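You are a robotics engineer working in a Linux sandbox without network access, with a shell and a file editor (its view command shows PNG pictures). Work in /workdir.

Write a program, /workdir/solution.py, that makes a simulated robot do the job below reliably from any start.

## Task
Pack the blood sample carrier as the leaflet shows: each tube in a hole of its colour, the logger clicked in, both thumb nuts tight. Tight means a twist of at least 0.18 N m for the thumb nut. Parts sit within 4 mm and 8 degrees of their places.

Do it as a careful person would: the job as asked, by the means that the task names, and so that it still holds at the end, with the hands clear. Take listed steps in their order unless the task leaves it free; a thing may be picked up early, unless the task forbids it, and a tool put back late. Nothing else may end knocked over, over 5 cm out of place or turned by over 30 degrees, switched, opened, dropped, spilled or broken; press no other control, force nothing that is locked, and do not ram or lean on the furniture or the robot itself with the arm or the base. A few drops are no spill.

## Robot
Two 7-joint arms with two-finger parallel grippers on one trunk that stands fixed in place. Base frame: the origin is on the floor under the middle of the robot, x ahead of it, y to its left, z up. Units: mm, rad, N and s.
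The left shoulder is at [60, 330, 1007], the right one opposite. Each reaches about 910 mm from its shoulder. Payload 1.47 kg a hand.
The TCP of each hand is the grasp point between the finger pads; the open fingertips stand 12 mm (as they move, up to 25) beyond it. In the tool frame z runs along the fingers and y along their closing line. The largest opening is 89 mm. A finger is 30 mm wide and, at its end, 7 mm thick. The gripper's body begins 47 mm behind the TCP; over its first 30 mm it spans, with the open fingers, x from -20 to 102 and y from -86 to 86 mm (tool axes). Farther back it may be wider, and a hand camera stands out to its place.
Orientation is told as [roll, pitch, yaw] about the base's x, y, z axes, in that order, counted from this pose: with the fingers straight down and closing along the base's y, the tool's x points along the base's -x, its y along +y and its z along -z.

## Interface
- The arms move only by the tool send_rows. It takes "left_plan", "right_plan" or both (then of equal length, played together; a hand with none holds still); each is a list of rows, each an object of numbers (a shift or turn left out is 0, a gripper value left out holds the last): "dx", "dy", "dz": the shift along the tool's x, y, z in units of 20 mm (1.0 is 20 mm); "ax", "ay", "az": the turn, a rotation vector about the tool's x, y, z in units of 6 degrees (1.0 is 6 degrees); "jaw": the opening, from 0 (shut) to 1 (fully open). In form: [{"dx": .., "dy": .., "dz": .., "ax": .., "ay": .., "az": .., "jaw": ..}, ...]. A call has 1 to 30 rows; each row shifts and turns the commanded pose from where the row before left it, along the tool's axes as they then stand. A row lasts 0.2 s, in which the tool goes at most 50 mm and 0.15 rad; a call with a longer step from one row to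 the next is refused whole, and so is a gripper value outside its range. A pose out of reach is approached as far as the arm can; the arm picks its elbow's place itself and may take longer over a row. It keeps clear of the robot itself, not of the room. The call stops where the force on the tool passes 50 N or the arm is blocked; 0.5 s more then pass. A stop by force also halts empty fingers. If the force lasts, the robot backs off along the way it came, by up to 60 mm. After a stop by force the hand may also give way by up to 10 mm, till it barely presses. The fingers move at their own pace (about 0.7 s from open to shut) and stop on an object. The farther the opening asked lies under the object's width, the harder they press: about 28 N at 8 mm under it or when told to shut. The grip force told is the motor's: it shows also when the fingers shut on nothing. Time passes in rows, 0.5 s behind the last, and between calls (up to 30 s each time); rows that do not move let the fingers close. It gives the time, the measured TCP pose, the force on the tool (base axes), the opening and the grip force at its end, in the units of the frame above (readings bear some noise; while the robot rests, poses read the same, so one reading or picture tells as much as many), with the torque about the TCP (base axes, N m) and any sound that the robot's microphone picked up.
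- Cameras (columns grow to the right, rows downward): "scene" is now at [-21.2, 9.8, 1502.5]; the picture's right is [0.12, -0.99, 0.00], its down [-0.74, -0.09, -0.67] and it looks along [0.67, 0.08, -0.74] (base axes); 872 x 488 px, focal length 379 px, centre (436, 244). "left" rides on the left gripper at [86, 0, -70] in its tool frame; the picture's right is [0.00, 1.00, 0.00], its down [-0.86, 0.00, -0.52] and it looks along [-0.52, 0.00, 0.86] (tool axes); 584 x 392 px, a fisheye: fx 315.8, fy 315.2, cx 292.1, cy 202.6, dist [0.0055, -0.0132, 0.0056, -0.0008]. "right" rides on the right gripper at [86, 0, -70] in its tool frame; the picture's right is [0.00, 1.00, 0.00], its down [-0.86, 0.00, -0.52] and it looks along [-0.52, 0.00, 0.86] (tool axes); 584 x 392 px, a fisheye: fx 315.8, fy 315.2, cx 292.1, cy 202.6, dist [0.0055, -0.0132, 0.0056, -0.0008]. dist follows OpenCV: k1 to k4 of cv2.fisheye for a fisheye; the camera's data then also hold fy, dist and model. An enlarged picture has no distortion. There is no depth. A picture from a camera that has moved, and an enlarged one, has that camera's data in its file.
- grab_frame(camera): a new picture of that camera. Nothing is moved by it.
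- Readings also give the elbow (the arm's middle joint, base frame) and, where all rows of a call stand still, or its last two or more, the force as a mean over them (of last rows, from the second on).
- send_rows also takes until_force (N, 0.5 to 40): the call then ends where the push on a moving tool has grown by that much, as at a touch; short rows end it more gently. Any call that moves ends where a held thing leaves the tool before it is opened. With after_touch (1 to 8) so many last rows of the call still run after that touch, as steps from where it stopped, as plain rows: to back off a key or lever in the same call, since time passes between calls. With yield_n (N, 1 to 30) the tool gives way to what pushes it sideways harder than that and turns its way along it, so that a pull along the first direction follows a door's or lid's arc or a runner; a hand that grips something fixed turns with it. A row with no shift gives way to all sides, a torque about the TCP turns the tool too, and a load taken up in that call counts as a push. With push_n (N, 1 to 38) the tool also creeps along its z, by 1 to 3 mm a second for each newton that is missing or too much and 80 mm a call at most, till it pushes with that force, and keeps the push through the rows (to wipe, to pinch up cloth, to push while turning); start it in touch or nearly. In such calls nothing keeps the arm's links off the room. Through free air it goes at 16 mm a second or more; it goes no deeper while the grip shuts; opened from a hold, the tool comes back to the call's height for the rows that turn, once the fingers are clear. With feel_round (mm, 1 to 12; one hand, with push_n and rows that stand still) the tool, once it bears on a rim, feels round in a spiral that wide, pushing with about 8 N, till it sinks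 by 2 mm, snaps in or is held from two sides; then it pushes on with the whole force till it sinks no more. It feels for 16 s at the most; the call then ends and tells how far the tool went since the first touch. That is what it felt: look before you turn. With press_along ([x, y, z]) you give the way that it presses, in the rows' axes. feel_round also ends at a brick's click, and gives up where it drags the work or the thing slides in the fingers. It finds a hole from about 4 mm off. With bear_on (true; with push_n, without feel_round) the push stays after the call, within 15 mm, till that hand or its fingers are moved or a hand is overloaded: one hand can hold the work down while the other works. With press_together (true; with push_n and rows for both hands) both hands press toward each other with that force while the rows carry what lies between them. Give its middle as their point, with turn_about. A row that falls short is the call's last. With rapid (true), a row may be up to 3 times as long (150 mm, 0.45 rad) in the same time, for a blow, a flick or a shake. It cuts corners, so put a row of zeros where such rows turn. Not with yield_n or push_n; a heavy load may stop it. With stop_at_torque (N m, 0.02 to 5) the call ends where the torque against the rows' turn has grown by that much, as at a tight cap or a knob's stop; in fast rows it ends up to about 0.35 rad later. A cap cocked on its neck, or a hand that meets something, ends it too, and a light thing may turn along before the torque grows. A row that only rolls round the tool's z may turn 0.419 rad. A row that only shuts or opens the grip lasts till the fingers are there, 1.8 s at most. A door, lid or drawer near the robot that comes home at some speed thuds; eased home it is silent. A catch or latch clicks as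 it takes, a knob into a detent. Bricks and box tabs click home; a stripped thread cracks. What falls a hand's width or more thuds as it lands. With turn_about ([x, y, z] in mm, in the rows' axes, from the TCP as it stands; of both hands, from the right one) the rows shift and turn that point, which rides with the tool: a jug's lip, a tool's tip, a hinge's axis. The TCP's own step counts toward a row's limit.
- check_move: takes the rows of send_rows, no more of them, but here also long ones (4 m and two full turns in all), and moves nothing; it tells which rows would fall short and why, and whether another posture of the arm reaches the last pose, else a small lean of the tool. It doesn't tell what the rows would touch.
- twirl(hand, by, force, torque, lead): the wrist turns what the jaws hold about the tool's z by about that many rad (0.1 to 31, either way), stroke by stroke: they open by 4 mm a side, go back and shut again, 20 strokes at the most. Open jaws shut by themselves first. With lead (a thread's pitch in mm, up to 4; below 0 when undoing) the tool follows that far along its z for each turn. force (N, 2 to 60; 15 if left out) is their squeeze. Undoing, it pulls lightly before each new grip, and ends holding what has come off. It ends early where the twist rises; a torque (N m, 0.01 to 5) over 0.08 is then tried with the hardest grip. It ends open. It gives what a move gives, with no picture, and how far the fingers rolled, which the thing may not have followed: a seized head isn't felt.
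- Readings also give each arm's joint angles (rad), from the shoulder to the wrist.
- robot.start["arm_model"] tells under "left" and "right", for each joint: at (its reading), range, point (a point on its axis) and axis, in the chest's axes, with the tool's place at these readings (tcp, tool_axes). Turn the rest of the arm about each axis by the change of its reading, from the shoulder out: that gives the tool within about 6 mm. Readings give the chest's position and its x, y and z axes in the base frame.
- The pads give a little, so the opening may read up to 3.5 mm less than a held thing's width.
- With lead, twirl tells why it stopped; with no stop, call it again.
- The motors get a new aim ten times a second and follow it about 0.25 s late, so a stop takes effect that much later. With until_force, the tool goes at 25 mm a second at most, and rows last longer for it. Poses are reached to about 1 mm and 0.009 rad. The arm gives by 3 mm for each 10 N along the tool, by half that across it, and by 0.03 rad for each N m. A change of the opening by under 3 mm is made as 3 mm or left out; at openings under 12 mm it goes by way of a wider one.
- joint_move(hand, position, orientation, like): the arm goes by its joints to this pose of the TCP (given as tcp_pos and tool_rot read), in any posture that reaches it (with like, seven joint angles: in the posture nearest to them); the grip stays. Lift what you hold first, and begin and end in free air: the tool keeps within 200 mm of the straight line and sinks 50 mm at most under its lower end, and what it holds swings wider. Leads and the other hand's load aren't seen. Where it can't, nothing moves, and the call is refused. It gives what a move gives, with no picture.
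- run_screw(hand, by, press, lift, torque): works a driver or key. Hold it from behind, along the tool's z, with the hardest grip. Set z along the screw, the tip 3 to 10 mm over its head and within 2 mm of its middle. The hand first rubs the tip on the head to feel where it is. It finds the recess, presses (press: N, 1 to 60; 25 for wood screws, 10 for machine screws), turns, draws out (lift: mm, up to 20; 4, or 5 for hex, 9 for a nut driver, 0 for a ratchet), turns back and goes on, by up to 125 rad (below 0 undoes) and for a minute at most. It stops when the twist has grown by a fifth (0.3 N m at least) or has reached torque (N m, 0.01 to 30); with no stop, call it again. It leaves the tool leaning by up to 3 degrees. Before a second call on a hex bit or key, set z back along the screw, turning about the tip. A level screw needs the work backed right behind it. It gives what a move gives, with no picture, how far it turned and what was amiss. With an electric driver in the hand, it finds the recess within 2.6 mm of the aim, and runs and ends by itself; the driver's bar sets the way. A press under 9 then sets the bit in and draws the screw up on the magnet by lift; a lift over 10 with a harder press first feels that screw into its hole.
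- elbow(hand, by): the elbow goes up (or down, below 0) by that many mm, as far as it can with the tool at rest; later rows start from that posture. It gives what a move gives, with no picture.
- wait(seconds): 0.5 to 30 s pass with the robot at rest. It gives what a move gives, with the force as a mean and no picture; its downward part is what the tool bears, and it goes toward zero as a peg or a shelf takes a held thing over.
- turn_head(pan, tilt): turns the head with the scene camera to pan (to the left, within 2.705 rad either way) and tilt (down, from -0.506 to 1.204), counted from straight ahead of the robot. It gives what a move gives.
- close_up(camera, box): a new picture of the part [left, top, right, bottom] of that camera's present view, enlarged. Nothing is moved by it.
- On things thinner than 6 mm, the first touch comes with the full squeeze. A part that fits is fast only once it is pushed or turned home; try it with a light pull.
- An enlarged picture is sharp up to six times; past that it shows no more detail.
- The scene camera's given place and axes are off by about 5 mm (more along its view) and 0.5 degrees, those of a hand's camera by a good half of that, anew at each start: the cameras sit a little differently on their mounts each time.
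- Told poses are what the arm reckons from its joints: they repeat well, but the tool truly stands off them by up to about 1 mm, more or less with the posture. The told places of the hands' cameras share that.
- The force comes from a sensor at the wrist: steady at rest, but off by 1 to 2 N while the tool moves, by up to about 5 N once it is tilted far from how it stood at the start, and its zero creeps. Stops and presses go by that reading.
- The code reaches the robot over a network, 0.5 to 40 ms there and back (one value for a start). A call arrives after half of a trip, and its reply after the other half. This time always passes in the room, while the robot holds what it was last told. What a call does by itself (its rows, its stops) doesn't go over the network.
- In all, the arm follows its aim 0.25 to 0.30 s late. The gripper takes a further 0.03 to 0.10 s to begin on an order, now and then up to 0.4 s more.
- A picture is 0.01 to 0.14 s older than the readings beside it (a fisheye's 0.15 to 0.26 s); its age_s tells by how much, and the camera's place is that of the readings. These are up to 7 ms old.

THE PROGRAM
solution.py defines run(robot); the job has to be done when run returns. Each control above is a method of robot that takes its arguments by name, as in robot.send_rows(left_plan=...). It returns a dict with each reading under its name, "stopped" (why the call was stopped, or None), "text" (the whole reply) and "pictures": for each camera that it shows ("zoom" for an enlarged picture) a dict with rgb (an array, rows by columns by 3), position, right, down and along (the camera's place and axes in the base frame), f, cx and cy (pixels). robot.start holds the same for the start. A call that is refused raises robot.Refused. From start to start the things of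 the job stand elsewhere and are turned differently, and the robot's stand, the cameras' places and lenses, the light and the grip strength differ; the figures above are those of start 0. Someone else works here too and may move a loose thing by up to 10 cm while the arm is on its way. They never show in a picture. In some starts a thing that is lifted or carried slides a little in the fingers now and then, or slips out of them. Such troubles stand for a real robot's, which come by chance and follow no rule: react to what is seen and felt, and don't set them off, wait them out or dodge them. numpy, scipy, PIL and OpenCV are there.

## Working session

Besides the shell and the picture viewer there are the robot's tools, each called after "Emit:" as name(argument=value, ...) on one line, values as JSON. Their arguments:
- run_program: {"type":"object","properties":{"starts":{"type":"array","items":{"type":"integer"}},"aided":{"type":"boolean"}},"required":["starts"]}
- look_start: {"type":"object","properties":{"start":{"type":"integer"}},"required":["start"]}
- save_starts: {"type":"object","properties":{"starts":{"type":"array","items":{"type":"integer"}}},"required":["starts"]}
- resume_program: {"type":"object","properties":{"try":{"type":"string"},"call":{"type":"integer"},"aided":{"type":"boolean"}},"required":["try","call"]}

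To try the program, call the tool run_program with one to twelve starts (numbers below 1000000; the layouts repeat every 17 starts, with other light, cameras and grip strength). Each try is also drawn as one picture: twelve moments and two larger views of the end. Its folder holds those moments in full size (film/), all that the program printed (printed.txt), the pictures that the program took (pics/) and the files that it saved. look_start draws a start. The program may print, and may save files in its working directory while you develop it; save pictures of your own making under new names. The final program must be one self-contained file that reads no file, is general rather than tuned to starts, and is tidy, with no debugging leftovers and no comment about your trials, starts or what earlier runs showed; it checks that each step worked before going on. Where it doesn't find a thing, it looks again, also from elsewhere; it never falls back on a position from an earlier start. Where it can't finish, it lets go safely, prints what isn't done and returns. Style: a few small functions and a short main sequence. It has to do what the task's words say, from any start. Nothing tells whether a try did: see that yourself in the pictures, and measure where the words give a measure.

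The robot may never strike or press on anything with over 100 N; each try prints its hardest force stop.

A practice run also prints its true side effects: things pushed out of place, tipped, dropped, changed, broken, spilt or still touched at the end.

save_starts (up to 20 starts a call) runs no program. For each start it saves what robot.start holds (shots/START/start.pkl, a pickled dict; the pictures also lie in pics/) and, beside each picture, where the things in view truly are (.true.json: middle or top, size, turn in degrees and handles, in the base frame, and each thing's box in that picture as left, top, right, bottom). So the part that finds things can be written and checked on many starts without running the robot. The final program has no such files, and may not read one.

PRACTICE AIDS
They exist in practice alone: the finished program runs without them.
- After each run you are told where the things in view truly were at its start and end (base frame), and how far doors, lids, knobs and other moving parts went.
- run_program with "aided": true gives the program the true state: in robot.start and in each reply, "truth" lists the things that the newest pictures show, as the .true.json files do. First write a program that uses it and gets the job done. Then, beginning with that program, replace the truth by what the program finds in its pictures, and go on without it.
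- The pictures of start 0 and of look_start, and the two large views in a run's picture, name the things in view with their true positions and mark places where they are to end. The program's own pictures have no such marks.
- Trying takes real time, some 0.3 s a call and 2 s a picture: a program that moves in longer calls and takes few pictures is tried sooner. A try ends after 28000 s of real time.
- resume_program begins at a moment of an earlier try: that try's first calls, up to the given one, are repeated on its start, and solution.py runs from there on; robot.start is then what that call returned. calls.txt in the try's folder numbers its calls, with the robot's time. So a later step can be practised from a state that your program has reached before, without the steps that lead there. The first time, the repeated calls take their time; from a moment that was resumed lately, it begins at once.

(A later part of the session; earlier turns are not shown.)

```bash
cd /workdir && cat src/z_debug.py src/y_test.py resume.py rep.sh src/ld.py mont.py; cat /tmp/t.py; ls runs | tail -20
```

```text
# ---- development only
_N = [0]
def _fmt(a):
    if isinstance(a, np.ndarray) and a.shape == (4, 4):
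        r = np.degrees(turn_of(a))
        return "<%.1f %.1f %.1f|%.1f %.1f %.1f>" % (*a[:3, 3], *r)
    if isinstance(a, np.ndarray): return "[" + " ".join(("%.3f" if abs(a).max() < .03 else "%.1f") % v for v in a) + "]"
    if isinstance(a, (float, np.floating)): return "%.2f" % a
    return str(a)
_LOG = open("log.txt", "w")
def log(*args, pic=None, draw=()):
    tag = ""
    if pic is not None:
        _N[0] += 1; tag = "#%d" % _N[0]
        im = np.ascontiguousarray(np.clip(pic.rgb[..., ::-1], 0, 255).astype(np.uint8))
        for pose, kind in draw:
            for V, c in kind.outlines:
                cv2.polylines(im, [np.round(pic.hull(moved(pose, V)) * 16).astype(np.int32)], True, (0, 255, 255), 1, cv2.LINE_AA, 4)
        cv2.imwrite("o%03d.jpg" % _N[0], im)
        pickle.dump(dict(camera=pic.camera, focal=pic.focal, centre=pic.centre, draw=[(p, k.name) for p, k in draw], **pic.debug), open("o%03d.pkl" % _N[0], "wb"))
    print(*map(_fmt, args), tag, file=_LOG, flush=True)
_look = Arm.look
def _look2(self, box):
    p = _look(self, box); p.debug = dict(hand=self.pose(), width=self.read("width"), balance=self.balance, jpg=cv2.imencode(".png", np.clip(p.rgb[..., ::-1], 0, 255).astype(np.uint8))[1]); return p
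Arm.look = _look2
_send = Arm.send
_SEEN = set()
def _send2(self, poses, jaw=None, **guards):
    try: return _send(self, poses, jaw, **guards)
    finally:
        o = self.reading
        ex = [l for l in o["text"].split("\n") if l.split(":")[0] not in self.robot.start and not any(k in l for k in ("mean force", "joints allow", "stops so far", "as much as was asked"))]
        if ex: log("   >>", o["t"], ex)
Arm.send = _send2

import pickle, time
class _Counting:
    def __init__(self, robot): self._r, self.calls, self.start, self.Refused = robot, 0, robot.start, robot.Refused
    def __getstate__(self): return {}
    def __getattr__(self, name):
        if name.startswith("_"): raise AttributeError(name)
        def call(**kw):
            self.calls += 1
            return getattr(self._r, name)(**kw)
        return call
_run = run
def run(robot):
    t0 = time.time()
    _run(_Counting(robot))
    log("real", time.time() - t0, "cpu", time.process_time())

def dump(bench):
    n = bench.arms[0].robot.calls
    pickle.dump(dict(things=[(t.kind.name, t.pose, t.seat, t.faced) for t in bench.things], leaflet=bench.leaflet, extent=bench.extent,
                     arms=[(a.mount, a.offset, a.balance, a.aim, a.sounds) for a in bench.arms]), open("state%d.pkl" % n, "wb"))
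    return n
def restore(robot, blob, calls):
    import base64
    d = pickle.loads(base64.b64decode(blob)); bench = Bench(robot); robot.calls = calls
    kinds = {k.name: k for k in [*STOCK, STAND]}
    bench.things = [Thing(kinds[k], p, seat=s, faced=f) for k, p, s, f in d["things"]]
    bench.carrier = [t for t in bench.things if t.kind is CARRIER][0]; bench.leaflet, bench.extent = d["leaflet"], d["extent"]
    for a, v in zip(bench.arms, d["arms"]): a.mount, a.offset, a.balance, a.aim, a.sounds = v; a.keep_off = bench.leaflet
    return bench
_Picture = Picture.__init__
TRUTH = {}
_call = _Counting.__getattr__
def _call2(self, name):
    f = _call(self, name)
    def call(**kw):
        r = f(**kw)
        if r.get("truth"): TRUTH["now"] = r["truth"]
        return r
    return call
_Counting.__getattr__ = _call2
_measure = measure
def measure(bench, arm, kind, held):
    new = _measure(bench, arm, kind, held)
    if TRUTH:
        t = TRUTH["now"]; t = t if isinstance(t, list) else [x for v in t.values() for x in v]
        mid = lambda h: moved(arm.pose() @ h, np.array([0, 0, kind.height / 2]))
        best = min(t, key=lambda x: norm(np.array(x["centre"]) - mid(new)))
        log("   TRUE", {k: v for k, v in best.items() if k != "box"}, "before", mid(held), "after", mid(new), "offset", arm.offset)
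    return new

def run(robot):
    bench = restore(_Counting(robot), b'gASVTO4AAAAAAAB9lCiMBnRoaW5nc5RdlCgojAdjYXJyaWVylIwWbnVtcHkuX2NvcmUubXVsdGlhcnJheZSMDF9yZWNvbnN0cnVjdJSTlIwFbnVtcHmUjAduZGFycmF5lJOUSwCFlEMBYpSHlFKUKEsBSwRLBIaUaAeMBWR0eXBllJOUjAJmOJSJiIeUUpQoSwOMATyUTk5OSv////9K/////0sAdJRiiUOAKDyjBGL07z/obV9/50Grv4EDOj/+sgK/yudI4GrOhUA7MFyC50GrP+TO8gRi9O8/5/CSW4yb4j6zGkzfUP9NQKAB9CLObAI/VD+FXi2Q5r7PLKP////vPwAAAAAAIIdAAAAAAAAAAAAAAAAAAAAAAAAAAAAAAAAAAAAAAAAA8D+UdJRiTol0lCiMA2xpZJRoBmgJSwCFlGgLh5RSlChLAUsESwSGlGgTiUOAYhOOIk4d1T/N8xHMVjXuv70WJlTVHca+Qv4cGfuchkDd/xHMVjXuP25xjyJOHdU/Oy1eSZcpvb5OSt25AlxswJz8IG23D8U+AFnnWVURwL6RUP/////vP0PRxeb+H4dAAAAAAAAAAAAAAAAAAAAAAAAAAAAAAAAAAAAAAAAA8D+UdJRiTol0lCiMBmxvZ2dlcpRoBmgJSwCFlGgLh5RSlChLAUsESwSGlGgTiUOABDvQrd1H4z8c7iWtDIrpv36jopmEGqe+K1JcYdcVhUBp+CWtDIrpP9Mv0K3dR+M/Cegs9BX2pD5NQHrN1ZRoQLR3pahoeHa+P/bkWZMRr77M8P/////vP3oa0vv/H4dAAAAAAAAAAAAAAAAAAAAAAAAAAAAAAAAAAAAAAAAA8D+UdJRiTol0lCiMCXRodW1iIG51dJRoBmgJSwCFlGgLh5RSlChLAUsESwSGlGgTiUOAXuHzimT97z/ET1WCSNWZvzA/3v69oVe+ju3BYaMjgUAWUFWCSNWZP2Dh84pk/e8/h+cSS2OtSz4Y/iE0LvJiQJQEhFtxRlc+0+4H6V/cTL79///////vP3JsCf7/H4dAAAAAAAAAAAAAAAAAAAAAAAAAAAAAAAAAAAAAAAAA8D+UdJRiTol0lChoKWgGaAlLAIWUaAuHlFKUKEsBSwRLBIaUaBOJQ4DD9FjHUfjvP7GlvR91Kqa/8/YZXBOecL5EFGL9YhSBQJmmvR91KqY/0fRYx1H47z+rKB94L7BaPgBf27r8ylvA3wWrKCRQcD6naUYHdopdvuz//////+8/HLQUBAAgh0AAAAAAAAAAAAAAAAAAAAAAAAAAAAAAAAAAAAAAAADwP5R0lGJOiXSUKIwKdHViZSBzdGFuZJRoBmgJSwCFlGgLh5RSlChLAUsESwSGlGgTiUOAyRMPJgNL0T8DfpvLSM/uvwAAAAAAAAAAuXdlWhhohUADfpvLSM/uP8kTDyYDS9E/AAAAAAAAAAAcnRh5Zh93QAAAAAAAAAAAAAAAAAAAAAAAAAAAAADwPwAAAAAAIIdAAAAAAAAAAAAAAAAAAAAAAAAAAAAAAAAAAAAAAAAA8D+UdJRiTol0lCiMBHJhY2uUaAZoCUsAhZRoC4eUUpQoSwFLBEsEhpRoE4lDgCY8owRi9O8/521ff+dBq7+BAzo//rICv6DFeKfI14VAOTBcgudBqz/kzvIEYvTvP+fwkluMm+I+vvTCqlIDQ0CfAfQizmwCP1Q/hV4tkOa+zyyj////7z8P4xd8AICHQAAAAAAAAAAAAAAAAAAAAAAAAAAAAAAAAAAAAAAAAPA/lHSUYmgGaAlLAIWUaAuHlFKUKEsBSwRLBIaUaBOJQ4D+///////vP4jcwvWatmU8AGa32k/zNTsAAAAAAABAvQ7jFk3Mq068AAAAAAAA8D/QUhmQ7KUmuwIAAAAAADbAgKF4f08jOjugw1ueN8dHuwAAAAAAAPA/QAAAAAAAKEAAAAAAAAAAAAAAAAAAAAAAAAAAAAAAAAAAAAAAAADwP5R0lGKJdJQojAtwdXJwbGUgdHViZZRoBmgJSwCFlGgLh5RSlChLAUsESwSGlGgTiUOAg7sYmXqG7D9wKnqpAAHdP4ADOj/+sgK/9k8FD11ShECO83apAAHdvyaLdZl6huw/5vCSW4yb4j4zSy2Vs7lIQC7oTjLlxgI/MHydUktP4T7OLKP////vPw7kt7j8v4dAAAAAAAAAAAAAAAAAAAAAAAAAAAAAAAAAAAAAAAAA8D+UdJRiaAZoCUsAhZRoC4eUUpQoSwFLBEsEhpRoE4lDgKlMWOh6tus/BAAAAAAA4D/2dLefmFdxu/D//////0fABQAAAAAA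4L+oTFjoerbrPyprY+aA9Wi7+v//////H8AAvGEP565WO8BNNLdHqlk7////////7z/g//////8zQAAAAAAAAAAAAAAAAAAAAAAAAAAAAAAAAAAAAAAAAPA/lHSUYol0lChoTmgGaAlLAIWUaAuHlFKUKEsBSwRLBIaUaBOJQ4DNbV9/50GrPyg8owRi9O8/gQM6P/6yAr+1CU3kSV6EQOPO8gRi9O+/ITBcgudBqz/n8JJbjJviPlwhBmaRfTVAUD+FXi2Q5j6gAfQizmwCP88so////+8/pSGpVv2/h0AAAAAAAAAAAAAAAAAAAAAAAAAAAAAAAAAAAAAAAADwP5R0lGJoBmgJSwCFlGgLh5RSlChLAUsESwSGlGgTiUOA/iWjHqoPqrwAAAAAAADwPyoYZY3Ejp07AAAAAAAASMD////////vv3t4AlodUqq8lDV3oz+BW7sAAAAAAABCwF5saltBS3O7gFhc/T+uhLsAAAAAAADwPwAAAAAAADRAAAAAAAAAAAAAAAAAAAAAAAAAAAAAAAAAAAAAAAAA8D+UdJRiiXSUKIwIcmVkIHR1YmWUaAZoCUsAhZRoC4eUUpQoSwFLBEsEhpRoE4lDgCg8owRi9O8/6G1ff+dBq7+BAzo//rICv9dpKh8AUoVAOjBcgudBqz/kzvIEYvTvP+bwkluMm+I+sixA0cKTSUCgAfQizmwCP1Q/hV4tkOa+ziyj////7z9uqFEG/7+HQAAAAAAAAAAAAAAAAAAAAAAAAAAAAAAAAAAAAAAAAPA/lHSUYmgGaAlLAIWUaAuHlFKUKEsBSwRLBIaUaBOJQ4AAAAAAAADwP6FyG6kO5Ti81j8UsaMPs7sAAAAAAAAwwDLxfZwo21i8AAAAAAAA8D87c0D4zltQOwQAAAAAACDA0EUgu39EmDtrAONWu05Iu////////+8/AAAAAAAANEAAAAAAAAAAAAAAAAAAAAAAAAAAAAAAAAAAAAAAAADwP5R0lGKJdJQoaGloBmgJSwCFlGgLh5RSlChLAUsESwSGlGgTiUOAKDyjBGL07z/obV9/50Grv4EDOj/+sgK/lyNy9OxdhUA7MFyC50GrP+TO8gRi9O8/5/CSW4yb4j5i5CverzE3QKAB9CLObAI/VD+FXi2Q5r7PLKP////vPwPmQqT/v4dAAAAAAAAAAAAAAAAAAAAAAAAAAAAAAAAAAAAAAAAA8D+UdJRiaAZoCUsAhZRoC4eUUpQoSwFLBEsEhpRoE4lDgAAAAAAAAPA/2akS6qB9OrzY5Mu7dQVtOwAAAAAAADDA7Sh3TvQrOrwAAAAAAADwP4jQ59GsgUo7////////QcAYgf3TcCtwO0BccicWshE7AAAAAAAA8D8AAAAAAAA0QAAAAAAAAAAAAAAAAAAAAAAAAAAAAAAAAAAAAAAAAPA/lHSUYol0lCiMC3llbGxvdyB0dWJllGgGaAlLAIWUaAuHlFKUKEsBSwRLBIaUaBOJQ4AoPKMEYvTvP+htX3/nQau/ggM6P/6yAr+3g08vo1GGQDkwXILnQas/487yBGL07z/n8JJbjJviPjUOUw3SbUpAoAH0Is5sAj9TP4VeLZDmvs8so////+8/zGzrUwHAh0AAAAAAAAAAAAAAAAAAAAAAAAAAAAAAAAAAAAAAAADwP5R0lGJoBmgJSwCFlGgLh5RSlChLAUsESwSGlGgTiUOAAAAAAAAA8D/vV5p/igJIvFr71jcD3LG7wP//////L0D8lWZUIodsvP///////+8//ABlNzZxVbv4//////8fwFCBTP7j35s7QLI7DYq2KbsAAAAAAADwPwAAAAAAADRAAAAAAAAAAAAAAAAAAAAAAAAAAAAAAAAAAAAAAAAA8D+UdJRiiXSUKGiEaAZoCUsAhZRoC4eUUpQoSwFLBEsEhpRoE4lDgCg8owRi9O8/6W1ff+dBq7+BAzo//rICv3c9lwSQXYZAOzBcgudBqz/mzvIEYvTvP+fwkluMm+I+YqdRVs7lOECgAfQizmwCP1U/hV4tkOa+zyyj////7z9iqtzxAcCHQAAAAAAAAAAAAAAAAAAAAAAAAAAAAAAAAAAAAAAAAPA/lHSUYmgGaAlLAIWUaAuHlFKUKEsBSwRLBIaUaBOJQ4AAAAAAAADwP/I7cBUCk1U8+Gu1OcZupbvA//////8vQGVuoKYQrCC8AQAAAAAA8D/QVIiYk9d+uwAAAAAAAELAlG9vc8j/oLuAwgRr6aB3OwAAAAAAAPA/AAAAAAAANEAAAAAAAAAAAAAAAAAAAAAAAAAAAAAAAAAAAAAAAADwP5R0lGKJdJQojApncmVlbiB0dWJllGgGaAlLAIWUaAuHlFKUKEsBSwRLBIaUaBOJQ4AnPKMEYvTvP+ht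X3/nQau/gQM6P/6yAr+ZnXQ/RlGHQDkwXILnQas/487yBGL07z/n8JJbjJviPrfvZUnhR0tAnwH0Is5sAj9UP4VeLZDmvs8so////+8/KzGFoQPAh0AAAAAAAAAAAAAAAAAAAAAAAAAAAAAAAAAAAAAAAADwP5R0lGJoBmgJSwCFlGgLh5RSlChLAUsESwSGlGgTiUOA////////7z8KMR4WFvJKvMgaRaoV7YY7AAAAAAAASEBWnGgMxt5TvP///////+8/bLy5VJ8CeTsAAAAAAAAgwMDbALS0OpM7kFuKkyUYlrsAAAAAAADwPwAAAAAAADRAAAAAAAAAAAAAAAAAAAAAAAAAAAAAAAAAAAAAAAAA8D+UdJRiiXSUKGifaAZoCUsAhZRoC4eUUpQoSwFLBEsEhpRoE4lDgCg8owRi9O8/521ff+dBq7+BAzo//rICv1pXvBQzXYdAPDBcgudBqz/kzvIEYvTvP+fwkluMm+I+aGp3zuyZOkChAfQizmwCP1M/hV4tkOa+zyyj////7z+/bnY/BMCHQAAAAAAAAAAAAAAAAAAAAAAAAAAAAAAAAAAAAAAAAPA/lHSUYmgGaAlLAIWUaAuHlFKUKEsBSwRLBIaUaBOJQ4AAAAAAAADwP1V/rqb4DVc8QK1ZWP+vlTsQAAAAAABIQIr+oISTKlo8AAAAAAAA8D9QqqDswghhuwAAAAAAAELA1mQL1v9rtTvC3VWi596dOwAAAAAAAPA/4P//////M0AAAAAAAAAAAAAAAAAAAAAAAAAAAAAAAAAAAAAAAADwP5R0lGKJdJQojAljb29sIHBhY2uUaAZoCUsAhZRoC4eUUpQoSwFLBEsEhpRoE4lDgCg8owRi9O+/121ff+dBqz+BAzo//rICv0TfK+qIGIRAJzBcgudBq7/jzvIEYvTvv+bwkluMm+I+IhLMmf/HVkCgAfQizmwCv1E/hV4tkOY+ziyj////7z+nuq5v+3+HQAAAAAAAAAAAAAAAAAAAAAAAAAAAAAAAAAAAAAAAAPA/lHSUYmgGaAlLAIWUaAuHlFKUKEsBSwRLBIaUaBOJQ4AAAAAAAADwv2wA/em+pqC8sCpxN1f7r7sAAAAAAIBKwDx1/fAEIaQ8////////779AQg+zd1aCu/z//////0BAgOdeGTAeUTvA6LtIMt1Wu////////+8/QAAAAAAAKEAAAAAAAAAAAAAAAAAAAAAAAAAAAAAAAAAAAAAAAADwP5R0lGKJdJQoaLpoBmgJSwCFlGgLh5RSlChLAUsESwSGlGgTiUOAKDyjBGL077/UbV9/50GrP4EDOj/+sgK//sSmD1Vnh0AoMFyC50Grv+LO8gRi9O+/5fCSW4yb4j6iV0vVKDFYQJ8B9CLObAK/UT+FXi2Q5j7PLKP////vPyAVvBADgIdAAAAAAAAAAAAAAAAAAAAAAAAAAAAAAAAAAAAAAAAA8D+UdJRiaAZoCUsAhZRoC4eUUpQoSwFLBEsEhpRoE4lDgAAAAAAAAPC/dddoaofyobzQz2oBHcaTOwAAAAAAgEpAssQMxzcFozz+///////vvzTvzjTMZ6u7/v//////QECIX8lLpCm9O7dMyAJ6wqM7AAAAAAAA8D8AAAAAAAAoQAAAAAAAAAAAAAAAAAAAAAAAAAAAAAAAAAAAAAAAAPA/lHSUYol0lGWMB2xlYWZsZXSUaAZoCUsAhZRoC4eUUpQoSwFNnQNLA4aUaBOJQrhWAABz1NL+1yuKQKCypDWc0BLAAAAAAAAgh0A/oQnptSyKQGBNW8pjLx1AAAAAAAAgh0AKbkDTky2KQFjTlvLYSzNAAAAAAAAgh0DWOne9cS6KQFjTlvLYSz9AAAAAAAAgh0ChB66nTy+KQKxpS3nspUVAAAAAAAAgh0Bs1OSRLTCKQKxpS3nspUtAAAAAAAAgh0A4oRt8CzGKQNa0pTz20lBAAAAAAAAgh0ADblJm6TGKQNa0pTz20lNAAAAAAAAgh0DPOolQxzKKQNa0pTz20lZAAAAAAAAgh0CaB8A6pTOKQNa0pTz20llAAAAAAAAgh0Bm1PYkgzSKQNa0pTz20lxAAAAAAAAgh0AxoS0PYTWKQNa0pTz20l9AAAAAAAAgh0D9bWT5PjaKQGvaUh57aWFAAAAAAAAgh0DIOpvjHDeKQGvaUh576WJAAAAAAAAgh0CUB9LN+jeKQGvaUh57aWRAAAAAAAAgh0Bf1Ai42DiKQGvaUh576WVAAAAAAAAgh0AroT+itjmKQGvaUh57aWdAAAAAAAAgh0D2bXaMlDqKQGvaUh576WhAAAAAAAAgh0DCOq12cjuKQGvaUh57aWpAAAAAAAAgh0CNB+RgUDyKQGvaUh576WtAAAAAAAAgh0BZ1BpL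Lj2KQGvaUh57aW1AAAAAAAAgh0AkoVE1DD6KQGvaUh576W5AAAAAAAAgh0DwbYgf6j6KQDZtKY+9NHBAAAAAAAAgh0C7Or8JyD+KQDZtKY+99HBAAAAAAAAgh0CHB/bzpUCKQDZtKY+9tHFAAAAAAAAgh0BS1Czeg0GKQDZtKY+9dHJAAAAAAAAgh0AdoWPIYUKKQDZtKY+9NHNAAAAAAAAgh0DpbZqyP0OKQDZtKY+99HNAAAAAAAAgh0C0OtGcHUSKQDZtKY+9tHRAAAAAAAAgh0CABwiH+0SKQDZtKY+9dHVAAAAAAAAgh0BL1D5x2UWKQDZtKY+9NHZAAAAAAAAgh0AXoXVbt0aKQDZtKY+99HZAAAAAAAAgh0DibaxFlUeKQDZtKY+9tHdAAAAAAAAgh0CuOuMvc0iKQDZtKY+9dHhAAAAAAAAgh0B5BxoaUUmKQDZtKY+9NHlAAAAAAAAgh0BF1FAEL0qKQDZtKY+99HlAAAAAAAAgh0AQoYfuDEuKQDZtKY+9tHpAAAAAAAAgh0CmBwYyCz+KQKCypDWc0BLAAAAAAACAh0By1Dwc6T+KQGBNW8pjLx1AAAAAAACAh0A9oXMGx0CKQFjTlvLYSzNAAAAAAACAh0AJbqrwpEGKQFjTlvLYSz9AAAAAAACAh0DUOuHagkKKQKxpS3nspUVAAAAAAACAh0CfBxjFYEOKQKxpS3nspUtAAAAAAACAh0Br1E6vPkSKQNa0pTz20lBAAAAAAACAh0A2oYWZHEWKQNa0pTz20lNAAAAAAACAh0ACbryD+kWKQNa0pTz20lZAAAAAAACAh0DNOvNt2EaKQNa0pTz20llAAAAAAACAh0CZBypYtkeKQNa0pTz20lxAAAAAAACAh0Bk1GBClEiKQNa0pTz20l9AAAAAAACAh0AwoZcsckmKQGvaUh57aWFAAAAAAACAh0D7bc4WUEqKQGvaUh576WJAAAAAAACAh0DHOgUBLkuKQGvaUh57aWRAAAAAAACAh0CSBzzrC0yKQGvaUh576WVAAAAAAACAh0Be1HLV6UyKQGvaUh57aWdAAAAAAACAh0Apoam/x02KQGvaUh576WhAAAAAAACAh0D1beCppU6KQGvaUh57aWpAAAAAAACAh0DAOheUg0+KQGvaUh576WtAAAAAAACAh0CMB05+YVCKQGvaUh57aW1AAAAAAACAh0BX1IRoP1GKQGvaUh576W5AAAAAAACAh0AjobtSHVKKQDZtKY+9NHBAAAAAAACAh0DubfI8+1KKQDZtKY+99HBAAAAAAACAh0C6Oikn2VOKQDZtKY+9tHFAAAAAAACAh0CFB2ARt1SKQDZtKY+9dHJAAAAAAACAh0BQ1Jb7lFWKQDZtKY+9NHNAAAAAAACAh0Acoc3lclaKQDZtKY+99HNAAAAAAACAh0DnbQTQUFeKQDZtKY+9tHRAAAAAAACAh0CzOju6LliKQDZtKY+9dHVAAAAAAACAh0B+B3KkDFmKQDZtKY+9NHZAAAAAAACAh0BK1KiO6lmKQDZtKY+99HZAAAAAAACAh0AVod94yFqKQDZtKY+9tHdAAAAAAACAh0DhbRZjpluKQDZtKY+9dHhAAAAAAACAh0CsOk1NhFyKQDZtKY+9NHlAAAAAAACAh0B4B4Q3Yl2KQDZtKY+99HlAAAAAAACAh0BD1LohQF6KQDZtKY+9tHpAAAAAAACAh0DZOjllPlKKQKCypDWc0BLAAAAAAADgh0ClB3BPHFOKQGBNW8pjLx1AAAAAAADgh0Bw1KY5+lOKQFjTlvLYSzNAAAAAAADgh0A8od0j2FSKQFjTlvLYSz9AAAAAAADgh0AHbhQOtlWKQKxpS3nspUVAAAAAAADgh0DSOkv4k1aKQKxpS3nspUtAAAAAAADgh0CeB4LicVeKQNa0pTz20lBAAAAAAADgh0Bp1LjMT1iKQNa0pTz20lNAAAAAAADgh0A1oe+2LVmKQNa0pTz20lZAAAAAAADgh0AAbiahC1qKQNa0pTz20llAAAAAAADgh0DMOl2L6VqKQNa0pTz20lxAAAAAAADgh0CXB5R1x1uKQNa0pTz20l9AAAAAAADgh0Bj1MpfpVyKQGvaUh57aWFAAAAAAADgh0AuoQFKg12KQGvaUh576WJAAAAAAADgh0D6bTg0YV6KQGvaUh57aWRAAAAAAADgh0DFOm8eP1+KQGvaUh576WVAAAAAAADgh0CRB6YIHWCKQGvaUh57aWdAAAAAAADgh0Bc1Nzy+mCKQGvaUh576WhAAAAAAADgh0AooRPd2GGKQGvaUh57aWpAAAAAAADgh0DzbUrHtmKKQGvaUh576WtAAAAAAADgh0C/OoGxlGOKQGvaUh57aW1AAAAAAADgh0CKB7ib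cmSKQGvaUh576W5AAAAAAADgh0BW1O6FUGWKQDZtKY+9NHBAAAAAAADgh0AhoSVwLmaKQDZtKY+99HBAAAAAAADgh0DtbVxaDGeKQDZtKY+9tHFAAAAAAADgh0C4OpNE6meKQDZtKY+9dHJAAAAAAADgh0CDB8ouyGiKQDZtKY+9NHNAAAAAAADgh0BP1AAZpmmKQDZtKY+99HNAAAAAAADgh0AaoTcDhGqKQDZtKY+9tHRAAAAAAADgh0DmbW7tYWuKQDZtKY+9dHVAAAAAAADgh0CxOqXXP2yKQDZtKY+9NHZAAAAAAADgh0B9B9zBHW2KQDZtKY+99HZAAAAAAADgh0BI1BKs+22KQDZtKY+9tHdAAAAAAADgh0AUoUmW2W6KQDZtKY+9dHhAAAAAAADgh0DfbYCAt2+KQDZtKY+9NHlAAAAAAADgh0CrOrdqlXCKQDZtKY+99HlAAAAAAADgh0B2B+5Uc3GKQDZtKY+9tHpAAAAAAADgh0ANbmyYcWWKQKCypDWc0BLAAAAAAABAiEDZOqOCT2aKQGBNW8pjLx1AAAAAAABAiECkB9psLWeKQFjTlvLYSzNAAAAAAABAiEBw1BBXC2iKQFjTlvLYSz9AAAAAAABAiEA7oUdB6WiKQKxpS3nspUVAAAAAAABAiEAGbn4rx2mKQKxpS3nspUtAAAAAAABAiEDSOrUVpWqKQNa0pTz20lBAAAAAAABAiECdB+z/gmuKQNa0pTz20lNAAAAAAABAiEBp1CLqYGyKQNa0pTz20lZAAAAAAABAiEA0oVnUPm2KQNa0pTz20llAAAAAAABAiEAAbpC+HG6KQNa0pTz20lxAAAAAAABAiEDLOseo+m6KQNa0pTz20l9AAAAAAABAiECXB/6S2G+KQGvaUh57aWFAAAAAAABAiEBi1DR9tnCKQGvaUh576WJAAAAAAABAiEAuoWtnlHGKQGvaUh57aWRAAAAAAABAiED5baJRcnKKQGvaUh576WVAAAAAAABAiEDFOtk7UHOKQGvaUh57aWdAAAAAAABAiECQBxAmLnSKQGvaUh576WhAAAAAAABAiEBc1EYQDHWKQGvaUh57aWpAAAAAAABAiEAnoX366XWKQGvaUh576WtAAAAAAABAiEDzbbTkx3aKQGvaUh57aW1AAAAAAABAiEC+OuvOpXeKQGvaUh576W5AAAAAAABAiECKByK5g3iKQDZtKY+9NHBAAAAAAABAiEBV1FijYXmKQDZtKY+99HBAAAAAAABAiEAhoY+NP3qKQDZtKY+9tHFAAAAAAABAiEDsbcZ3HXuKQDZtKY+9dHJAAAAAAABAiEC3Ov1h+3uKQDZtKY+9NHNAAAAAAABAiECDBzRM2XyKQDZtKY+99HNAAAAAAABAiEBO1Go2t32KQDZtKY+9tHRAAAAAAABAiEAaoaEg< truncated 60921 characters >ITf22KGQFheWx0K0HdAgpIvAADwiUAPyG7FZGeGQPrbLs0663dACCAsAADwiUDBnCkdymiGQI2mHJ7BB3hALM8kAADwiUCRdg5zC5KEQDY4S1dZwXNATZ12AwBgiUDLqusOEZGEQNxtse/x3XNALlpdAwBgiUDAFL1z7oyEQE+68I1j+XNA6JBFAwBgiUBs4b222IWEQIGh0OZNEnRA0nIwAwBgiUCfFbnKKnyEQOoWDiRxJ3RAAA8fAwBgiUDJdYrwYHCEQNNIE+69N3RAr0QSAwBgiUBWGhd8EmOEQJ9YKQdjQnRADrgKAwBgiUCk7rg96lSEQJiNesnXRnRAB8oIAwBgiUCk7rg96lSEQJiNesnXRnRAB8oIAwBgiUDR04XxnUaEQA32NAHjRHRAYJMMAwBgiUCXLWYi5TiEQPjJ18qdPHRAfOMVAwBgiUD+Ofb1byyEQE5j2VByLnRA0EIkAwBgiUBJf1dX3iGEQLbLz3gWG3RA3Pg2AwBgiUBV5lTytxmEQAmMcsSCA3RAbxVNAwBgiUBv3sllZRSEQCPVi9vl6HNAsHxlAwBgiUDzQ6EEKxKEQL99z16VzHNAXfV+AwBgiUDzQ6EEKxKEQL99z16VzHNAXfV+AwBgiUC4D8RoJROEQBlIacb8r3NAeziYAwBgiUDDpfIDSBeEQKf7KSiLlHNAwQGwAwBgiUAY2fHAXR6EQHQUSs+ge3NA2B/FAwBgiUDkpPasCyiEQAufDJJ9ZnNAqoPWAwBgiUC6RCWH1TOEQCNtB8gwVnNA+03jAwBgiUAuoJj7I0GEQFdd8a6LS3NAm9rqAwBgiUDfy/Y5TE+EQF4ooOwWR3NAosjsAwBgiUDfy/Y5TE+EQF4ooOwWR3NAosjsAwBgiUCy5imGmF2EQOm/5bQLSXNASv/oAwBgiUDsjEl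VUWuEQP7rQutQUXNALa/fAwBgiUCFgLmBxneEQKdSQWV8X3NA2U/RAwBgiUA6O1ggWIKEQEDqSj3YcnNAzZm+AwBgiUAu1FqFfoqEQOwpqPFrinNAOn2oAwBgiUAU3OUR0Y+EQNPgjtoIpXNA+RWQAwBgiUCRdg5zC5KEQDY4S1dZwXNATZ12AwBgiUDmGCNzC5KEQKTjSllZwXNATJ12AwDwiUAgTQAPEZGEQEoZsfHx3XNALlpdAwDwiUAWt9Fz7oyEQLxl8I9j+XNA6JBFAwDwiUDBg9K22IWEQO9M0OhNEnRA0XIwAwDwiUD1t83KKnyEQFjCDSZxJ3RA/w4fAwDwiUAeGJ/wYHCEQEH0EvC9N3RArkQSAwDwiUCrvCt8EmOEQAwEKQljQnRADbgKAwDwiUD5kM096lSEQAU5esvXRnRABsoIAwDwiUD5kM096lSEQAU5esvXRnRABsoIAwDwiUAmdprxnUaEQHqhNAPjRHRAX5MMAwDwiUDtz3oi5TiEQGV118ydPHRAe+MVAwDwiUBT3Ar2byyEQLwO2VJyLnRAz0IkAwDwiUCfIWxX3iGEQCN3z3oWG3RA2/g2AwDwiUCqiGnytxmEQHc3csaCA3RAbhVNAwDwiUDEgN5lZRSEQJCAi93l6HNAr3xlAwDwiUBI5rUEKxKEQC0pz2CVzHNAXPV+AwDwiUBI5rUEKxKEQC0pz2CVzHNAXPV+AwDwiUAOsthoJROEQIfzaMj8r3NAejiYAwDwiUAYSAcESBeEQBSnKSqLlHNAwAGwAwDwiUBtewbBXR6EQOK/SdGge3NA1x/FAwDwiUA5RwutCyiEQHlKDJR9ZnNAqYPWAwDwiUAP5zmH1TOEQJAYB8owVnNA+k3jAwDwiUCDQq37I0GEQMQI8bCLS3NAmtrqAwDwiUA1bgs6TE+EQMvTn+4WR3NAocjsAwDwiUA1bgs6TE+EQMvTn+4WR3NAocjsAwDwiUAIiT6GmF2EQFZr5bYLSXNASf/oAwDwiUBBL15VUWuEQGuXQu1QUXNALK/fAwDwiUDaIs6BxneEQBX+QGd8X3NA2E/RAwDwiUCP3WwgWIKEQK2VSj/YcnNAzJm+AwDwiUCDdm+FfoqEQFrVp/NrinNAOn2oAwDwiUBpfvoR0Y+EQECMjtwIpXNA+BWQAwDwiUDmGCNzC5KEQKTjSllZwXNATJ12AwDwiUBCIlqECryGQDGiudeWd3pAVxUjAABgiUA3lnbcULqGQDaCpC8LlHpAqMAkAABgiUCF27PRd7WGQCtJK1cEr3pAOB8jAABgiUCjtTafva2GQO9Udw0ox3pA9UUeAABgiUBzLu92haOGQB7VIXJA23pAHnMWAABgiUDS6zyIUpeGQE9DD49L6npAIQsMAABgiUDaeexrwYmGQLSP3EeI83pAk5P///9fiUB7B/9JgHuGQDWH0QiA9npAfqzx//9fiUB7B/9JgHuGQDWH0QiA9npAfqzx//9fiUB4lwkeRm2GQB5vCrkM83pAWgjj//9fiUD+M0aKyV+GQLz5hKNa6XpAGGPU//9fiUAcLiCvt1OGQPetij7m2XpAunjG//9fiUAF7sp8q0mGQJef++11xXpA4vu5//9fiUDsNlTuJUKGQFUalxAQrXpA3oyv//9fiUC6kO2Rhz2GQGY29tftkXpAnLGn//9fiUD5FHOxCzyGQKdRG5RrdXpA986i//9fiUD5FHOxCzyGQKdRG5RrdXpA986i//9fiUAEoVZZxT2GQKJxMDz3WHpApiOh//9fiUC2WxlknkKGQK2qqRT+PXpAFsWi//9fiUCYgZaWWEqGQOmeXV7aJXpAWJ6n//9fiUDICN6+kFSGQLoes/nBEXpAL3Gv//9fiUBpS5Ctw2CGQImwxdy2AnpALdm5//9fiUBhveDJVG6GQCRk+CN6+XlAulDG//9fiUDAL87rlXyGQKNsA2OC9nlA0DfU//9fiUDAL87rlXyGQKNsA2OC9nlA0DfU//9fiUDDn8MX0IqGQLqEyrL1+XlA9Nvi//9fiUA9A4erTJiGQBz6T8inA3pANoHx//9fiUAfCa2GXqSGQOFFSi0cE3pAlGv///9fiUA2SQK5aq6GQEFU2X2MJ3pAbOgLAABgiUBPAHlH8LWGQIPZPVvyP3pAcFcWAABgiUCBpt+jjrqGQHK93pMUW3pAsjIeAABgiUBCIlqECryGQDGiudeWd3pAVxUjAABgiUBKHMqDCryGQEHqdNeWd3pAVhUjAADwiUA/kObbULqGQEbKXy8LlHpAqMAkAADwiUCN1SPRd7WGQDuR5lYEr3pAOB8jAADwiUCrr6aeva2GQP+cMg0ox3pA9UUeAADwiUB7KF92haOGQC4d3XFA23pAHnMWAADwiUDa5ay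HUpeGQF+Lyo5L6npAIQsMAADwiUDic1xrwYmGQMTXl0eI83pAk5P////viUCDAW9JgHuGQEXPjAiA9npAfqzx///viUCDAW9JgHuGQEXPjAiA9npAfqzx///viUCAkXkdRm2GQC63xbgM83pAWQjj///viUAGLraJyV+GQMxBQKNa6XpAGGPU///viUAkKJCut1OGQAf2RT7m2XpAunjG///viUAN6Dp8q0mGQKfntu11xXpA4vu5///viUD0MMTtJUKGQGViUhAQrXpA3Yyv///viUDCil2Rhz2GQHZ+sdftkXpAm7Gn///viUABD+OwCzyGQLeZ1pNrdXpA986i///viUABD+OwCzyGQLeZ1pNrdXpA986i///viUAMm8ZYxT2GQLK56zv3WHpApiOh///viUC+VYljnkKGQL3yZBT+PXpAFsWi///viUCgewaWWEqGQPnmGF7aJXpAWJ6n///viUDQAk6+kFSGQMpmbvnBEXpAL3Gv///viUBxRQCtw2CGQJn4gNy2AnpALNm5///viUBpt1DJVG6GQDSssyN6+XlAulDG///viUDIKT7rlXyGQLO0vmKC9nlAzzfU///viUDIKT7rlXyGQLO0vmKC9nlAzzfU///viUDLmTMX0IqGQMnMhbL1+XlA9Nvi///viUBF/faqTJiGQCxCC8inA3pANoHx///viUAnAx2GXqSGQPCNBS0cE3pAk2v////viUA+Q3K4aq6GQFGclH2MJ3pAa+gLAADwiUBX+uhG8LWGQJMh+VryP3pAcFcWAADwiUCJoE+jjrqGQIIFmpMUW3pAsjIeAADwiUBKHMqDCryGQEHqdNeWd3pAVhUjAADwiUDdwG9fChOGQIO+xyywmXVAtC1S/v9fiUDu8VE3ThGGQPZC++gjtnVAJTA5/v9fiUAfcbXNcgyGQN+MxFsb0XVAwfcc/v9fiUAlGC18tgSGQABfM1o86XVAy+7+/f9fiUCz8eOPfPqFQKSnxSZR/XVA0Jbg/f9fiUDiAOROSO6FQA4Mg/lXDHZAVnXD/f9fiUAHl/BituCFQCvSGe2PFXZAUACp/f9fiUCPTHT+dNKFQHdgDquCGHZAX4uS/f9fiUCPTHT+dNKFQHdgDquCGHZAX4uS/f9fiUBWilogO8SFQJnC0loKFXZAyDaB/f9fiUBh5fVmv7aFQPrAmYdTC3ZABeF1/f9fiUBRfL7nrqqFQAcPieTa+3VAlhtx/f9fiUD+V3WBpKCFQCTC9gtn53VAvCNz/f9fiUDJpRYYIZmFQIDg9on+znVAYd97/f9fiUC7QksehZSFQMsMELLas3VAat6K/f9fiUCV+1C/C5OFQNt3F+lXl3VAV2Cf/f9fiUCV+1C/C5OFQNt3F+lXl3VAV2Cf/f9fiUCEym7nx5SFQGjz4yzkenVA5l24/f9fiUBTSwtRo5mFQH+pGrrsX3VASpbU/f9fiUBMpJOiX6GFQF7Xq7vLR3VAQJ/y/f9fiUC+ytyOmauFQLqOGe+2M3VAO/cQ/v9fiUCQu9zPzbeFQFAqXBywJHVAtBgu/v9fiUBqJdC7X8WFQDRkxSh4G3VAuo1I/v9fiUDib0wgodOFQOfV0GqFGHVArAJf/v9fiUDib0wgodOFQOfV0GqFGHVArAJf/v9fiUAcMmb+2uGFQMVzDLv9G3VAQldw/v9fiUAQ18q3Vu+FQGR1RY60JXVABq17/v9fiUAhQAI3Z/uFQFcnVjEtNXVAdHKA/v9fiUBzZEudcQWGQDt06AmhSXVATmp+/v9fiUCoFqoG9QyGQN5V6IsJYnVAqq51/v9fiUC2eXUAkRGGQJQpz2MtfXVAoK9m/v9fiUDdwG9fChOGQIO+xyywmXVAtC1S/v9fiUCigKReChOGQK8WkC6wmXVAsy1S/v/viUCzsYY2ThGGQCKbw+ojtnVAJDA5/v/viUDkMOrMcgyGQAvljF0b0XVAwPcc/v/viUDq12F7tgSGQCy3+1s86XVAye7+/f/viUB4sRiPfPqFQND/jShR/XVAz5bg/f/viUCnwBhOSO6FQDpkS/tXDHZAVXXD/f/viUDMViVituCFQFcq4u6PFXZATwCp/f/viUBUDKn9dNKFQKO41qyCGHZAXYuS/f/viUBUDKn9dNKFQKO41qyCGHZAXYuS/f/viUAbSo8fO8SFQMUam1wKFXZAxzaB/f/viUAmpSpmv7aFQCYZYolTC3ZABOF1/f/viUAWPPPmrqqFQDNnUeba+3VAlRtx/f/viUDDF6qApKCFQFAavw1n53VAuyNz/f/viUCOZUsXIZmFQKw4v4v+znVAYN97/f/viUCAAoAdhZSFQPdk2LPas3VAad6K/f/viUBau4W+C5OFQAfQ3+pXl3VAVmCf/f/viUBau4W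+C5OFQAfQ3+pXl3VAVmCf/f/viUBJiqPmx5SFQJRLrC7kenVA5F24/f/viUAYC0BQo5mFQKsB47vsX3VASJbU/f/viUARZMihX6GFQIovdL3LR3VAP5/y/f/viUCDihGOmauFQObm4fC2M3VAOfcQ/v/viUBVexHPzbeFQHyCJB6wJHVAsxgu/v/viUAv5QS7X8WFQGC8jSp4G3VAuY1I/v/viUCnL4EfodOFQBMumWyFGHVAqwJf/v/viUCnL4EfodOFQBMumWyFGHVAqwJf/v/viUDh8Zr92uGFQPHL1Lz9G3VAQVdw/v/viUDVlv+2Vu+FQJDNDZC0JXVABa17/v/viUDm/zY2Z/uFQIN/HjMtNXVAc3KA/v/viUA4JICccQWGQGfMsAuhSXVATWp+/v/viUBt1t4F9QyGQAqusI0JYnVAqK51/v/viUB7Oar/kBGGQMCBl2UtfXVAn69m/v/viUCigKReChOGQK8WkC6wmXVAsy1S/v/viUBXwYWajkGFQPHHd419q3hAujDBAABgiUA0z/T8wD+FQE2XvPHsx3hAPbjAAABgiUC48aoJ1TqFQIlwYGPY4nhADha/AABgiUDAVobuCTOFQEHJjFHm+nhAJV+8AABgiUArkoW2wyiFQLUCd/PhDnlAWra4AABgiUDKnIlFhhyFQJuNNsTKHXlAp0q0AABgiUDG/UW77g6FQL62rl/hJnlAzFSvAABgiUDGzESSqwCFQHFIbRuxKXlAdhSqAABgiUDGzESSqwCFQHFIbRuxKXlAdhSqAABgiUAYZSLgc/KEQC1kS+AVJnlADc2kAABgiUB6eFAn/uSEQDSpt/k9HHlAVsKfAABgiUAeTDow99iEQERzbsOnDHlACTWbAABgiUBkL0Vf+c6EQBnqbFMb+HhAlV+XAABgiUDxaeX2hMeEQFj/dHGg33hAMnOUAABgiUBgVSmp+cKEQE/B7VxxxHhAZpWSAABgiUCGDErLkcGEQFBf6wrrp3hAJt6RAABgiUCGDErLkcGEQFBf6wrrp3hAJt6RAABgiUCo/tpoX8OEQPSPpqZ7i3hAo1aSAABgiUAl3CRcS8iEQLi2AjWQcHhA0viTAABgiUAdd0l3FtCEQABe1kaCWHhAu6+WAABgiUCyO0qvXNqEQIwk7KSGRHhAhliaAABgiUASMUYgmuaEQKaZLNSdNXhAOMSeAABgiUAX0ImqMfSEQINwtDiHLHhAFLqjAABgiUAXAYvTdAKFQNDe9Xy3KXhAavqoAABgiUAXAYvTdAKFQNDe9Xy3KXhAavqoAABgiUDEaK2FrBCFQBTDF7hSLXhA00GuAABgiUBiVX8+Ih6FQA1+q54qN3hAikyzAABgiUC+gZU1KSqFQP2z9NTARnhA19m3AABgiUB4nooGJzSFQCg99kRNW3hASq+7AABgiUDsY+pumzuFQOkn7ibIc3hArpu+AABgiUB9eKa8JkCFQPJldTv3jnhAennAAABgiUBXwYWajkGFQPHHd419q3hAujDBAABgiUAxilCajkGFQAnRc419q3hAujDBAADwiUAPmL/8wD+FQGWguPHsx3hAPbjAAADwiUCTunUJ1TqFQKF5XGPY4nhADha/AADwiUCaH1HuCTOFQFnSiFHm+nhAJF+8AADwiUAFW1C2wyiFQM0Lc/PhDnlAWra4AADwiUClZVRFhhyFQLOWMsTKHXlAp0q0AADwiUCgxhC77g6FQNa/ql/hJnlAzFSvAADwiUChlQ+SqwCFQIlRaRuxKXlAdhSqAADwiUChlQ+SqwCFQIlRaRuxKXlAdhSqAADwiUDzLe3fc/KEQEVtR+AVJnlADc2kAADwiUBVQRsn/uSEQEyys/k9HHlAVsKfAADwiUD5FAUw99iEQFx8asOnDHlACTWbAADwiUA/+A9f+c6EQDHzaFMb+HhAlV+XAADwiUDMMrD2hMeEQHEIcXGg33hAMnOUAADwiUA6HvSo+cKEQGjK6VxxxHhAZpWSAADwiUBh1RTLkcGEQGho5wrrp3hAJt6RAADwiUBh1RTLkcGEQGho5wrrp3hAJt6RAADwiUCDx6VoX8OEQA2ZoqZ7i3hAo1aSAADwiUD/pO9bS8iEQNG//jSQcHhA0viTAADwiUD3PxR3FtCEQBln0kaCWHhAu6+WAADwiUCNBBWvXNqEQKUt6KSGRHhAhliaAADwiUDt+RAgmuaEQL6iKNSdNXhAOMSeAADwiUDxmFSqMfSEQJt5sDiHLHhAFLqjAADwiUDxyVXTdAKFQOjn8Xy3KXhAavqoAADwiUDxyVXTdAKFQOjn8Xy3KXhAavqoAADwiUCfMXiFrBCFQC3ME7hSLXhA00GuAADwiUA9Hko+Ih6FQCWHp54qN3hAikyzAADwiUCZSmA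1KSqFQBa98NTARnhA19m3AADwiUBTZ1UGJzSFQEBG8kRNW3hASq+7AADwiUDGLLVumzuFQAEx6ibIc3hArpu+AADwiUBYQXG8JkCFQApvcTv3jnhAennAAADwiUAxilCajkGFQAnRc419q3hAujDBAADwiUCUdJRijARhcm1zlF2UKChoBmgJSwCFlGgLh5RSlChLAUsESwSGlGgTiUOA7Zy/c9H/7z8FfZcbHL9AP40JdC+4NXu/bQ61OJW8pz9N3wCGq1pAv8K3mlP8/+8/Hol38TeOXT/U1C3xbn4IQD+xwImsNns/5q92/iSAXb+dwU9Qzv/vP4DLZOjJtNA/AAAAAAAAAAAAAAAAAAAAAAAAAAAAAAAAAAAAAAAA8D+UdJRiaAZoCUsAhZRoC4eUUpQoSwFLA4WUaBOJQxgAAJGyrbCtP8CF91grWeS/ADwO0Lf75D+UdJRiaAZoCUsAhZRoC4eUUpQoSwFLA4WUaBOJQxjE5ApicgXxP9mJndiJnfA/82Hcr0sq7z+UdJRiaAZoCUsAhZRoC4eUUpQoSwFLBEsEhpRoE4lDgDjOqVJ2IKQ/WI6xRC31778jdNBG8/GgP/L/2EOiX4dAMdxAaoBI6r+u6rnmVTGqvzbBvogVLuK/7hpH+TJWW0ABv88ezjXiP+dpnUja3XO/ToNcFBZQ6r84cySZ7xaMQAAAAAAAAAAAAAAAAAAAAAAAAAAAAAAAAAAAAAAAAPA/lHSUYowAlHSUKGgGaAlLAIWUaAuHlFKUKEsBSwRLBIaUaBOJQ4DcIaId4P/vPxpRej8WpXU/NnWBABDQWT8swSHsHjf7vyJ997U7lnW/i1p3fZD/7z/OXS73JyeCv0KVNYv1Jfc/QOdxmSuUWr/ybFhyuyKCP0ztWwOr/+8/MjLfg63BBMAAAAAAAAAAAAAAAAAAAAAAAAAAAAAAAAAAAAAAAADwP5R0lGJoBmgJSwCFlGgLh5RSlChLAUsDhZRoE4lDGAAAAAAAAAAAAAAAAAAAAAAAWFV2rJHZP5R0lGJoBmgJSwCFlGgLh5RSlChLAUsDhZRoE4lDGNFFF1100fU/XNnnkJpg9D8SmYbtZnnyP5R0lGJoBmgJSwCFlGgLh5RSlChLAUsESwSGlGgTiUOAyc6/Fbdc7z+QinnGktPkPo4GDsjNbck/uKSjWyzQgUAxYE00xW/fPs2A8P///++/ha7UFydK6z4yx7hBm0B/wBfBSMjNbck/pCT0E4Gf576O2boVt1zvv/zNm6UPMJFAAAAAAAAAAAAAAAAAAAAAAAAAAAAAAAAAAAAAAAAA8D+UdJRiaP10lGV1Lg==', 417)
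    arm = max(bench.arms, key=lambda a: a.read("grip_force"))
    arm.aim = base = arm.pose()
    def show(tag): log(tag, (arm.pose() - base)[:3, 3], (arm.aim - base)[:3, 3], arm.read("ft_force"), arm.reading["stopped"], arm.reading["t"])
    for step, force in ((3, 4), (3, 4), (1.5, 4), (1.5, 4), (0.7, 4), (3, 7), (3, 7), (1.5, 7)):
        arm.go(raised(base, -2), pause=2); show("up")
        arm.go(raised(base, -22), step=step, until_force=force); show((step, force))
        arm.go(pause=3); show("wait")
# python3 resume.py RUN CALL FIRST_STEP [N_STEPS]
import sys,base64,os
run,call,first=sys.argv[1],int(sys.argv[2]),int(sys.argv[3]); n=int(sys.argv[4]) if sys.argv[4:] else 99
blob=base64.b64encode(open(f'runs/{run}/state{call}.pkl','rb').read())
open('src/y_test.py','w').write(f'''
def run(robot):
    bench = restore(_Counting(robot), {blob!r}, {call})
    for step in list(steps())[{first}:][:{n}]:
        if not attempt(bench, *step): break
    for arm in bench.arms: bench.park(arm)
''')
os.system('sh build.sh test')
# brief report of a run's log
for d in "$@"; do echo "--- $d"; grep -h "TROUBLE\|detour\|face\|press\|>>\|real\|gone\|unfold\|^stroke\|tight\|^recover" runs/$d/log.txt | grep -v "^#####\|heard: snap" | cut -c1-${W:-170}; tail -3 runs/$d/printed.txt | grep -i "error"; done
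import sys,pickle,glob,json;sys.path[:0]=['.','src']
exec(open('src/a_vision.py').read()+open('src/b_arm.py').read()+open('src/c_job.py').read())
def log(*a,**k): pass
from dbg import sketch
np.set_printoptions(precision=2,suppress=True,linewidth=180)
def getpic(run,n):
    d=pickle.load(open(f'runs/{run}/o{n:03d}.pkl','rb'))
    P=Picture.__new__(Picture)
    P.rgb=cv2.imdecode(d['jpg'],1)[...,::-1].astype(np.float32).copy(); P.hsv=cv2.cvtColor(P.rgb,cv2.COLOR_RGB2HSV)
    P.focal,P.centre,P.camera=d['focal'],d['centre'],d['camera'];P.channels={}
    low, high = hand_boxes(d['width'])
    P.fingers=P.cover([moved(d['hand'], np.array(list(product(*zip(a, b)))) * (1, side, 1)) for a, b in zip(low[:4], high[:4]) for side in (1, -1)])>0
    return P,d
class R: pass
KINDS={'sample carrier':CARRIER,'white tube rack':RACK,'carrier lid':LID,'temperature logger':LOGGER,'cool pack':PACK,'thumb nut':NUT,**{c+' sample tube':k for c,k in TUBES.items()}}
def world(n):
    from dev import load
    r=R(); r.start=pickle.load(open(f'shots/{n}/start.pkl','rb')); b=Bench(r)
    for t in json.load(open(f'shots/{n}/pics/000_scene.true.json'))['things']:
        k=KINDS[t['name']]; b.things.append(Thing(k,frame(*t['centre'][:2],BENCH+k.base,np.radians(t['yaw'])),faced=True))
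    b.carrier=b.things[0]
    d=glob.glob(f'runs/00[89]_start{n}')[0]; ps=[]
    for k,f in enumerate(('008','010','014','016')):
        p=load(f'{d}/pics/{f}_zoom')
        if k%2==0: g=np.array([150,135,112])/np.median(p['rgb'][100:440].reshape(-1,3),0)
        ps.append(Picture(p,g,np.eye(4),np.zeros(3),[]))
    b.pics=ps
    b.leaflet=leaflet_points(ps)
    b.extent=np.vstack([t.solids()[0] for t in b.things])
    tubes = np.array([t.pose[:2, 3] for t in b.things if t.kind.base]); x, y = np.linalg.svd(tubes - tubes.mean(0))[2][0]
    b.things.append(Thing(STAND, frame(*tubes.mean(0), BENCH, np.arctan2(y, x))))
    return b
import sys,cv2,numpy as np
# usage: mont.py out cols size rot files...
out,cols,size,rot=sys.argv[1],int(sys.argv[2]),int(sys.argv[3]),int(sys.argv[4])
ims=[]
for f in sys.argv[5:]:
    im=cv2.imread(f)
    if rot: im=im[::-1,::-1]
    s=size/max(im.shape[:2]); im=cv2.resize(im,None,fx=s,fy=s,interpolation=cv2.INTER_AREA if s<1 else cv2.INTER_CUBIC)
    cv2.putText(im,f.split('/')[-1][:-4],(4,14),0,.45,(0,255,255),1)
    ims.append(im)
H=max(i.shape[0] for i in ims);W=max(i.shape[1] for i in ims)
rows=(len(ims)+cols-1)//cols
M=np.zeros((rows*H,cols*W,3),np.uint8)
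for k,i in enumerate(ims): M[k//cols*H:k//cols*H+i.shape[0],k%cols*W:k%cols*W+i.shape[1]]=i
cv2.imwrite(out,M)
import sys,re; sys.path.insert(0,'src')
from ld import *
K={k.name:k for k in STOCK}
rows=[]
for run in sorted(glob.glob('runs/033_*')+glob.glob('runs/024_*')):
    run=run[5:]; first=False
    for l in open(f'runs/{run}/log.txt'):
        if 'gripped' in l: first=True
        m=re.match(r'  held \S+ \S+ <(.*?)\|(.*?)>.*#(\d+)',l)
        if m and first:
            first=False
            c=motion([*map(float,m[1].split()),*np.radians(list(map(float,m[2].split())))])
            P,d=getpic(run,int(m[3])); kind=K[d['draw'][0][1]]; hand=d['hand']
            prior=hand@inv(c)@inv(hand)@d['draw'][0][0]
            pivot=frame(*hand[:3,3],np.arctan2(hand[0,1],-hand[1,1]))
            out=[]
            for slack in ((1,.3,1,.003,.02,.01),(.5,.3,3,.003,.01,.01),(.15,.3,3,.001,.002,.005)):
                pose,s,v,_=fit([P],prior,kind.outlines,slack,pivot=pivot,reaches=(20,10,5,3,2))
                out+=[s,*(pivot[:3,:3].T@(pose-prior)[:3,3]),np.degrees((pivot[:3,:3].T@turn_of(pose@inv(prior)))[1])]
            rows.append((kind.name.split()[-1],run[-3:],out))
for k in ('rack','tube','pack','logger','lid','nut'):
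    A=np.array([r[2] for r in rows if r[0]==k]); print(k,len(A)); print(' mean',A.mean(0)); print(' std ',A.std(0)); print(' max ',abs(A).max(0))
for r in rows:
    if r[0] in ('lid','logger','pack'): print(r[0][:3],r[1],np.array(r[2]).round(1))
024_start49
025_start0
026_start0
027_start49
028_start49
029_start49
030_start49
031_start49
032_start49
033_start100
033_start101
033_start102
033_start103
033_start104
033_start105
033_start106
033_start107
034_start104
035_start104
036_start104
```

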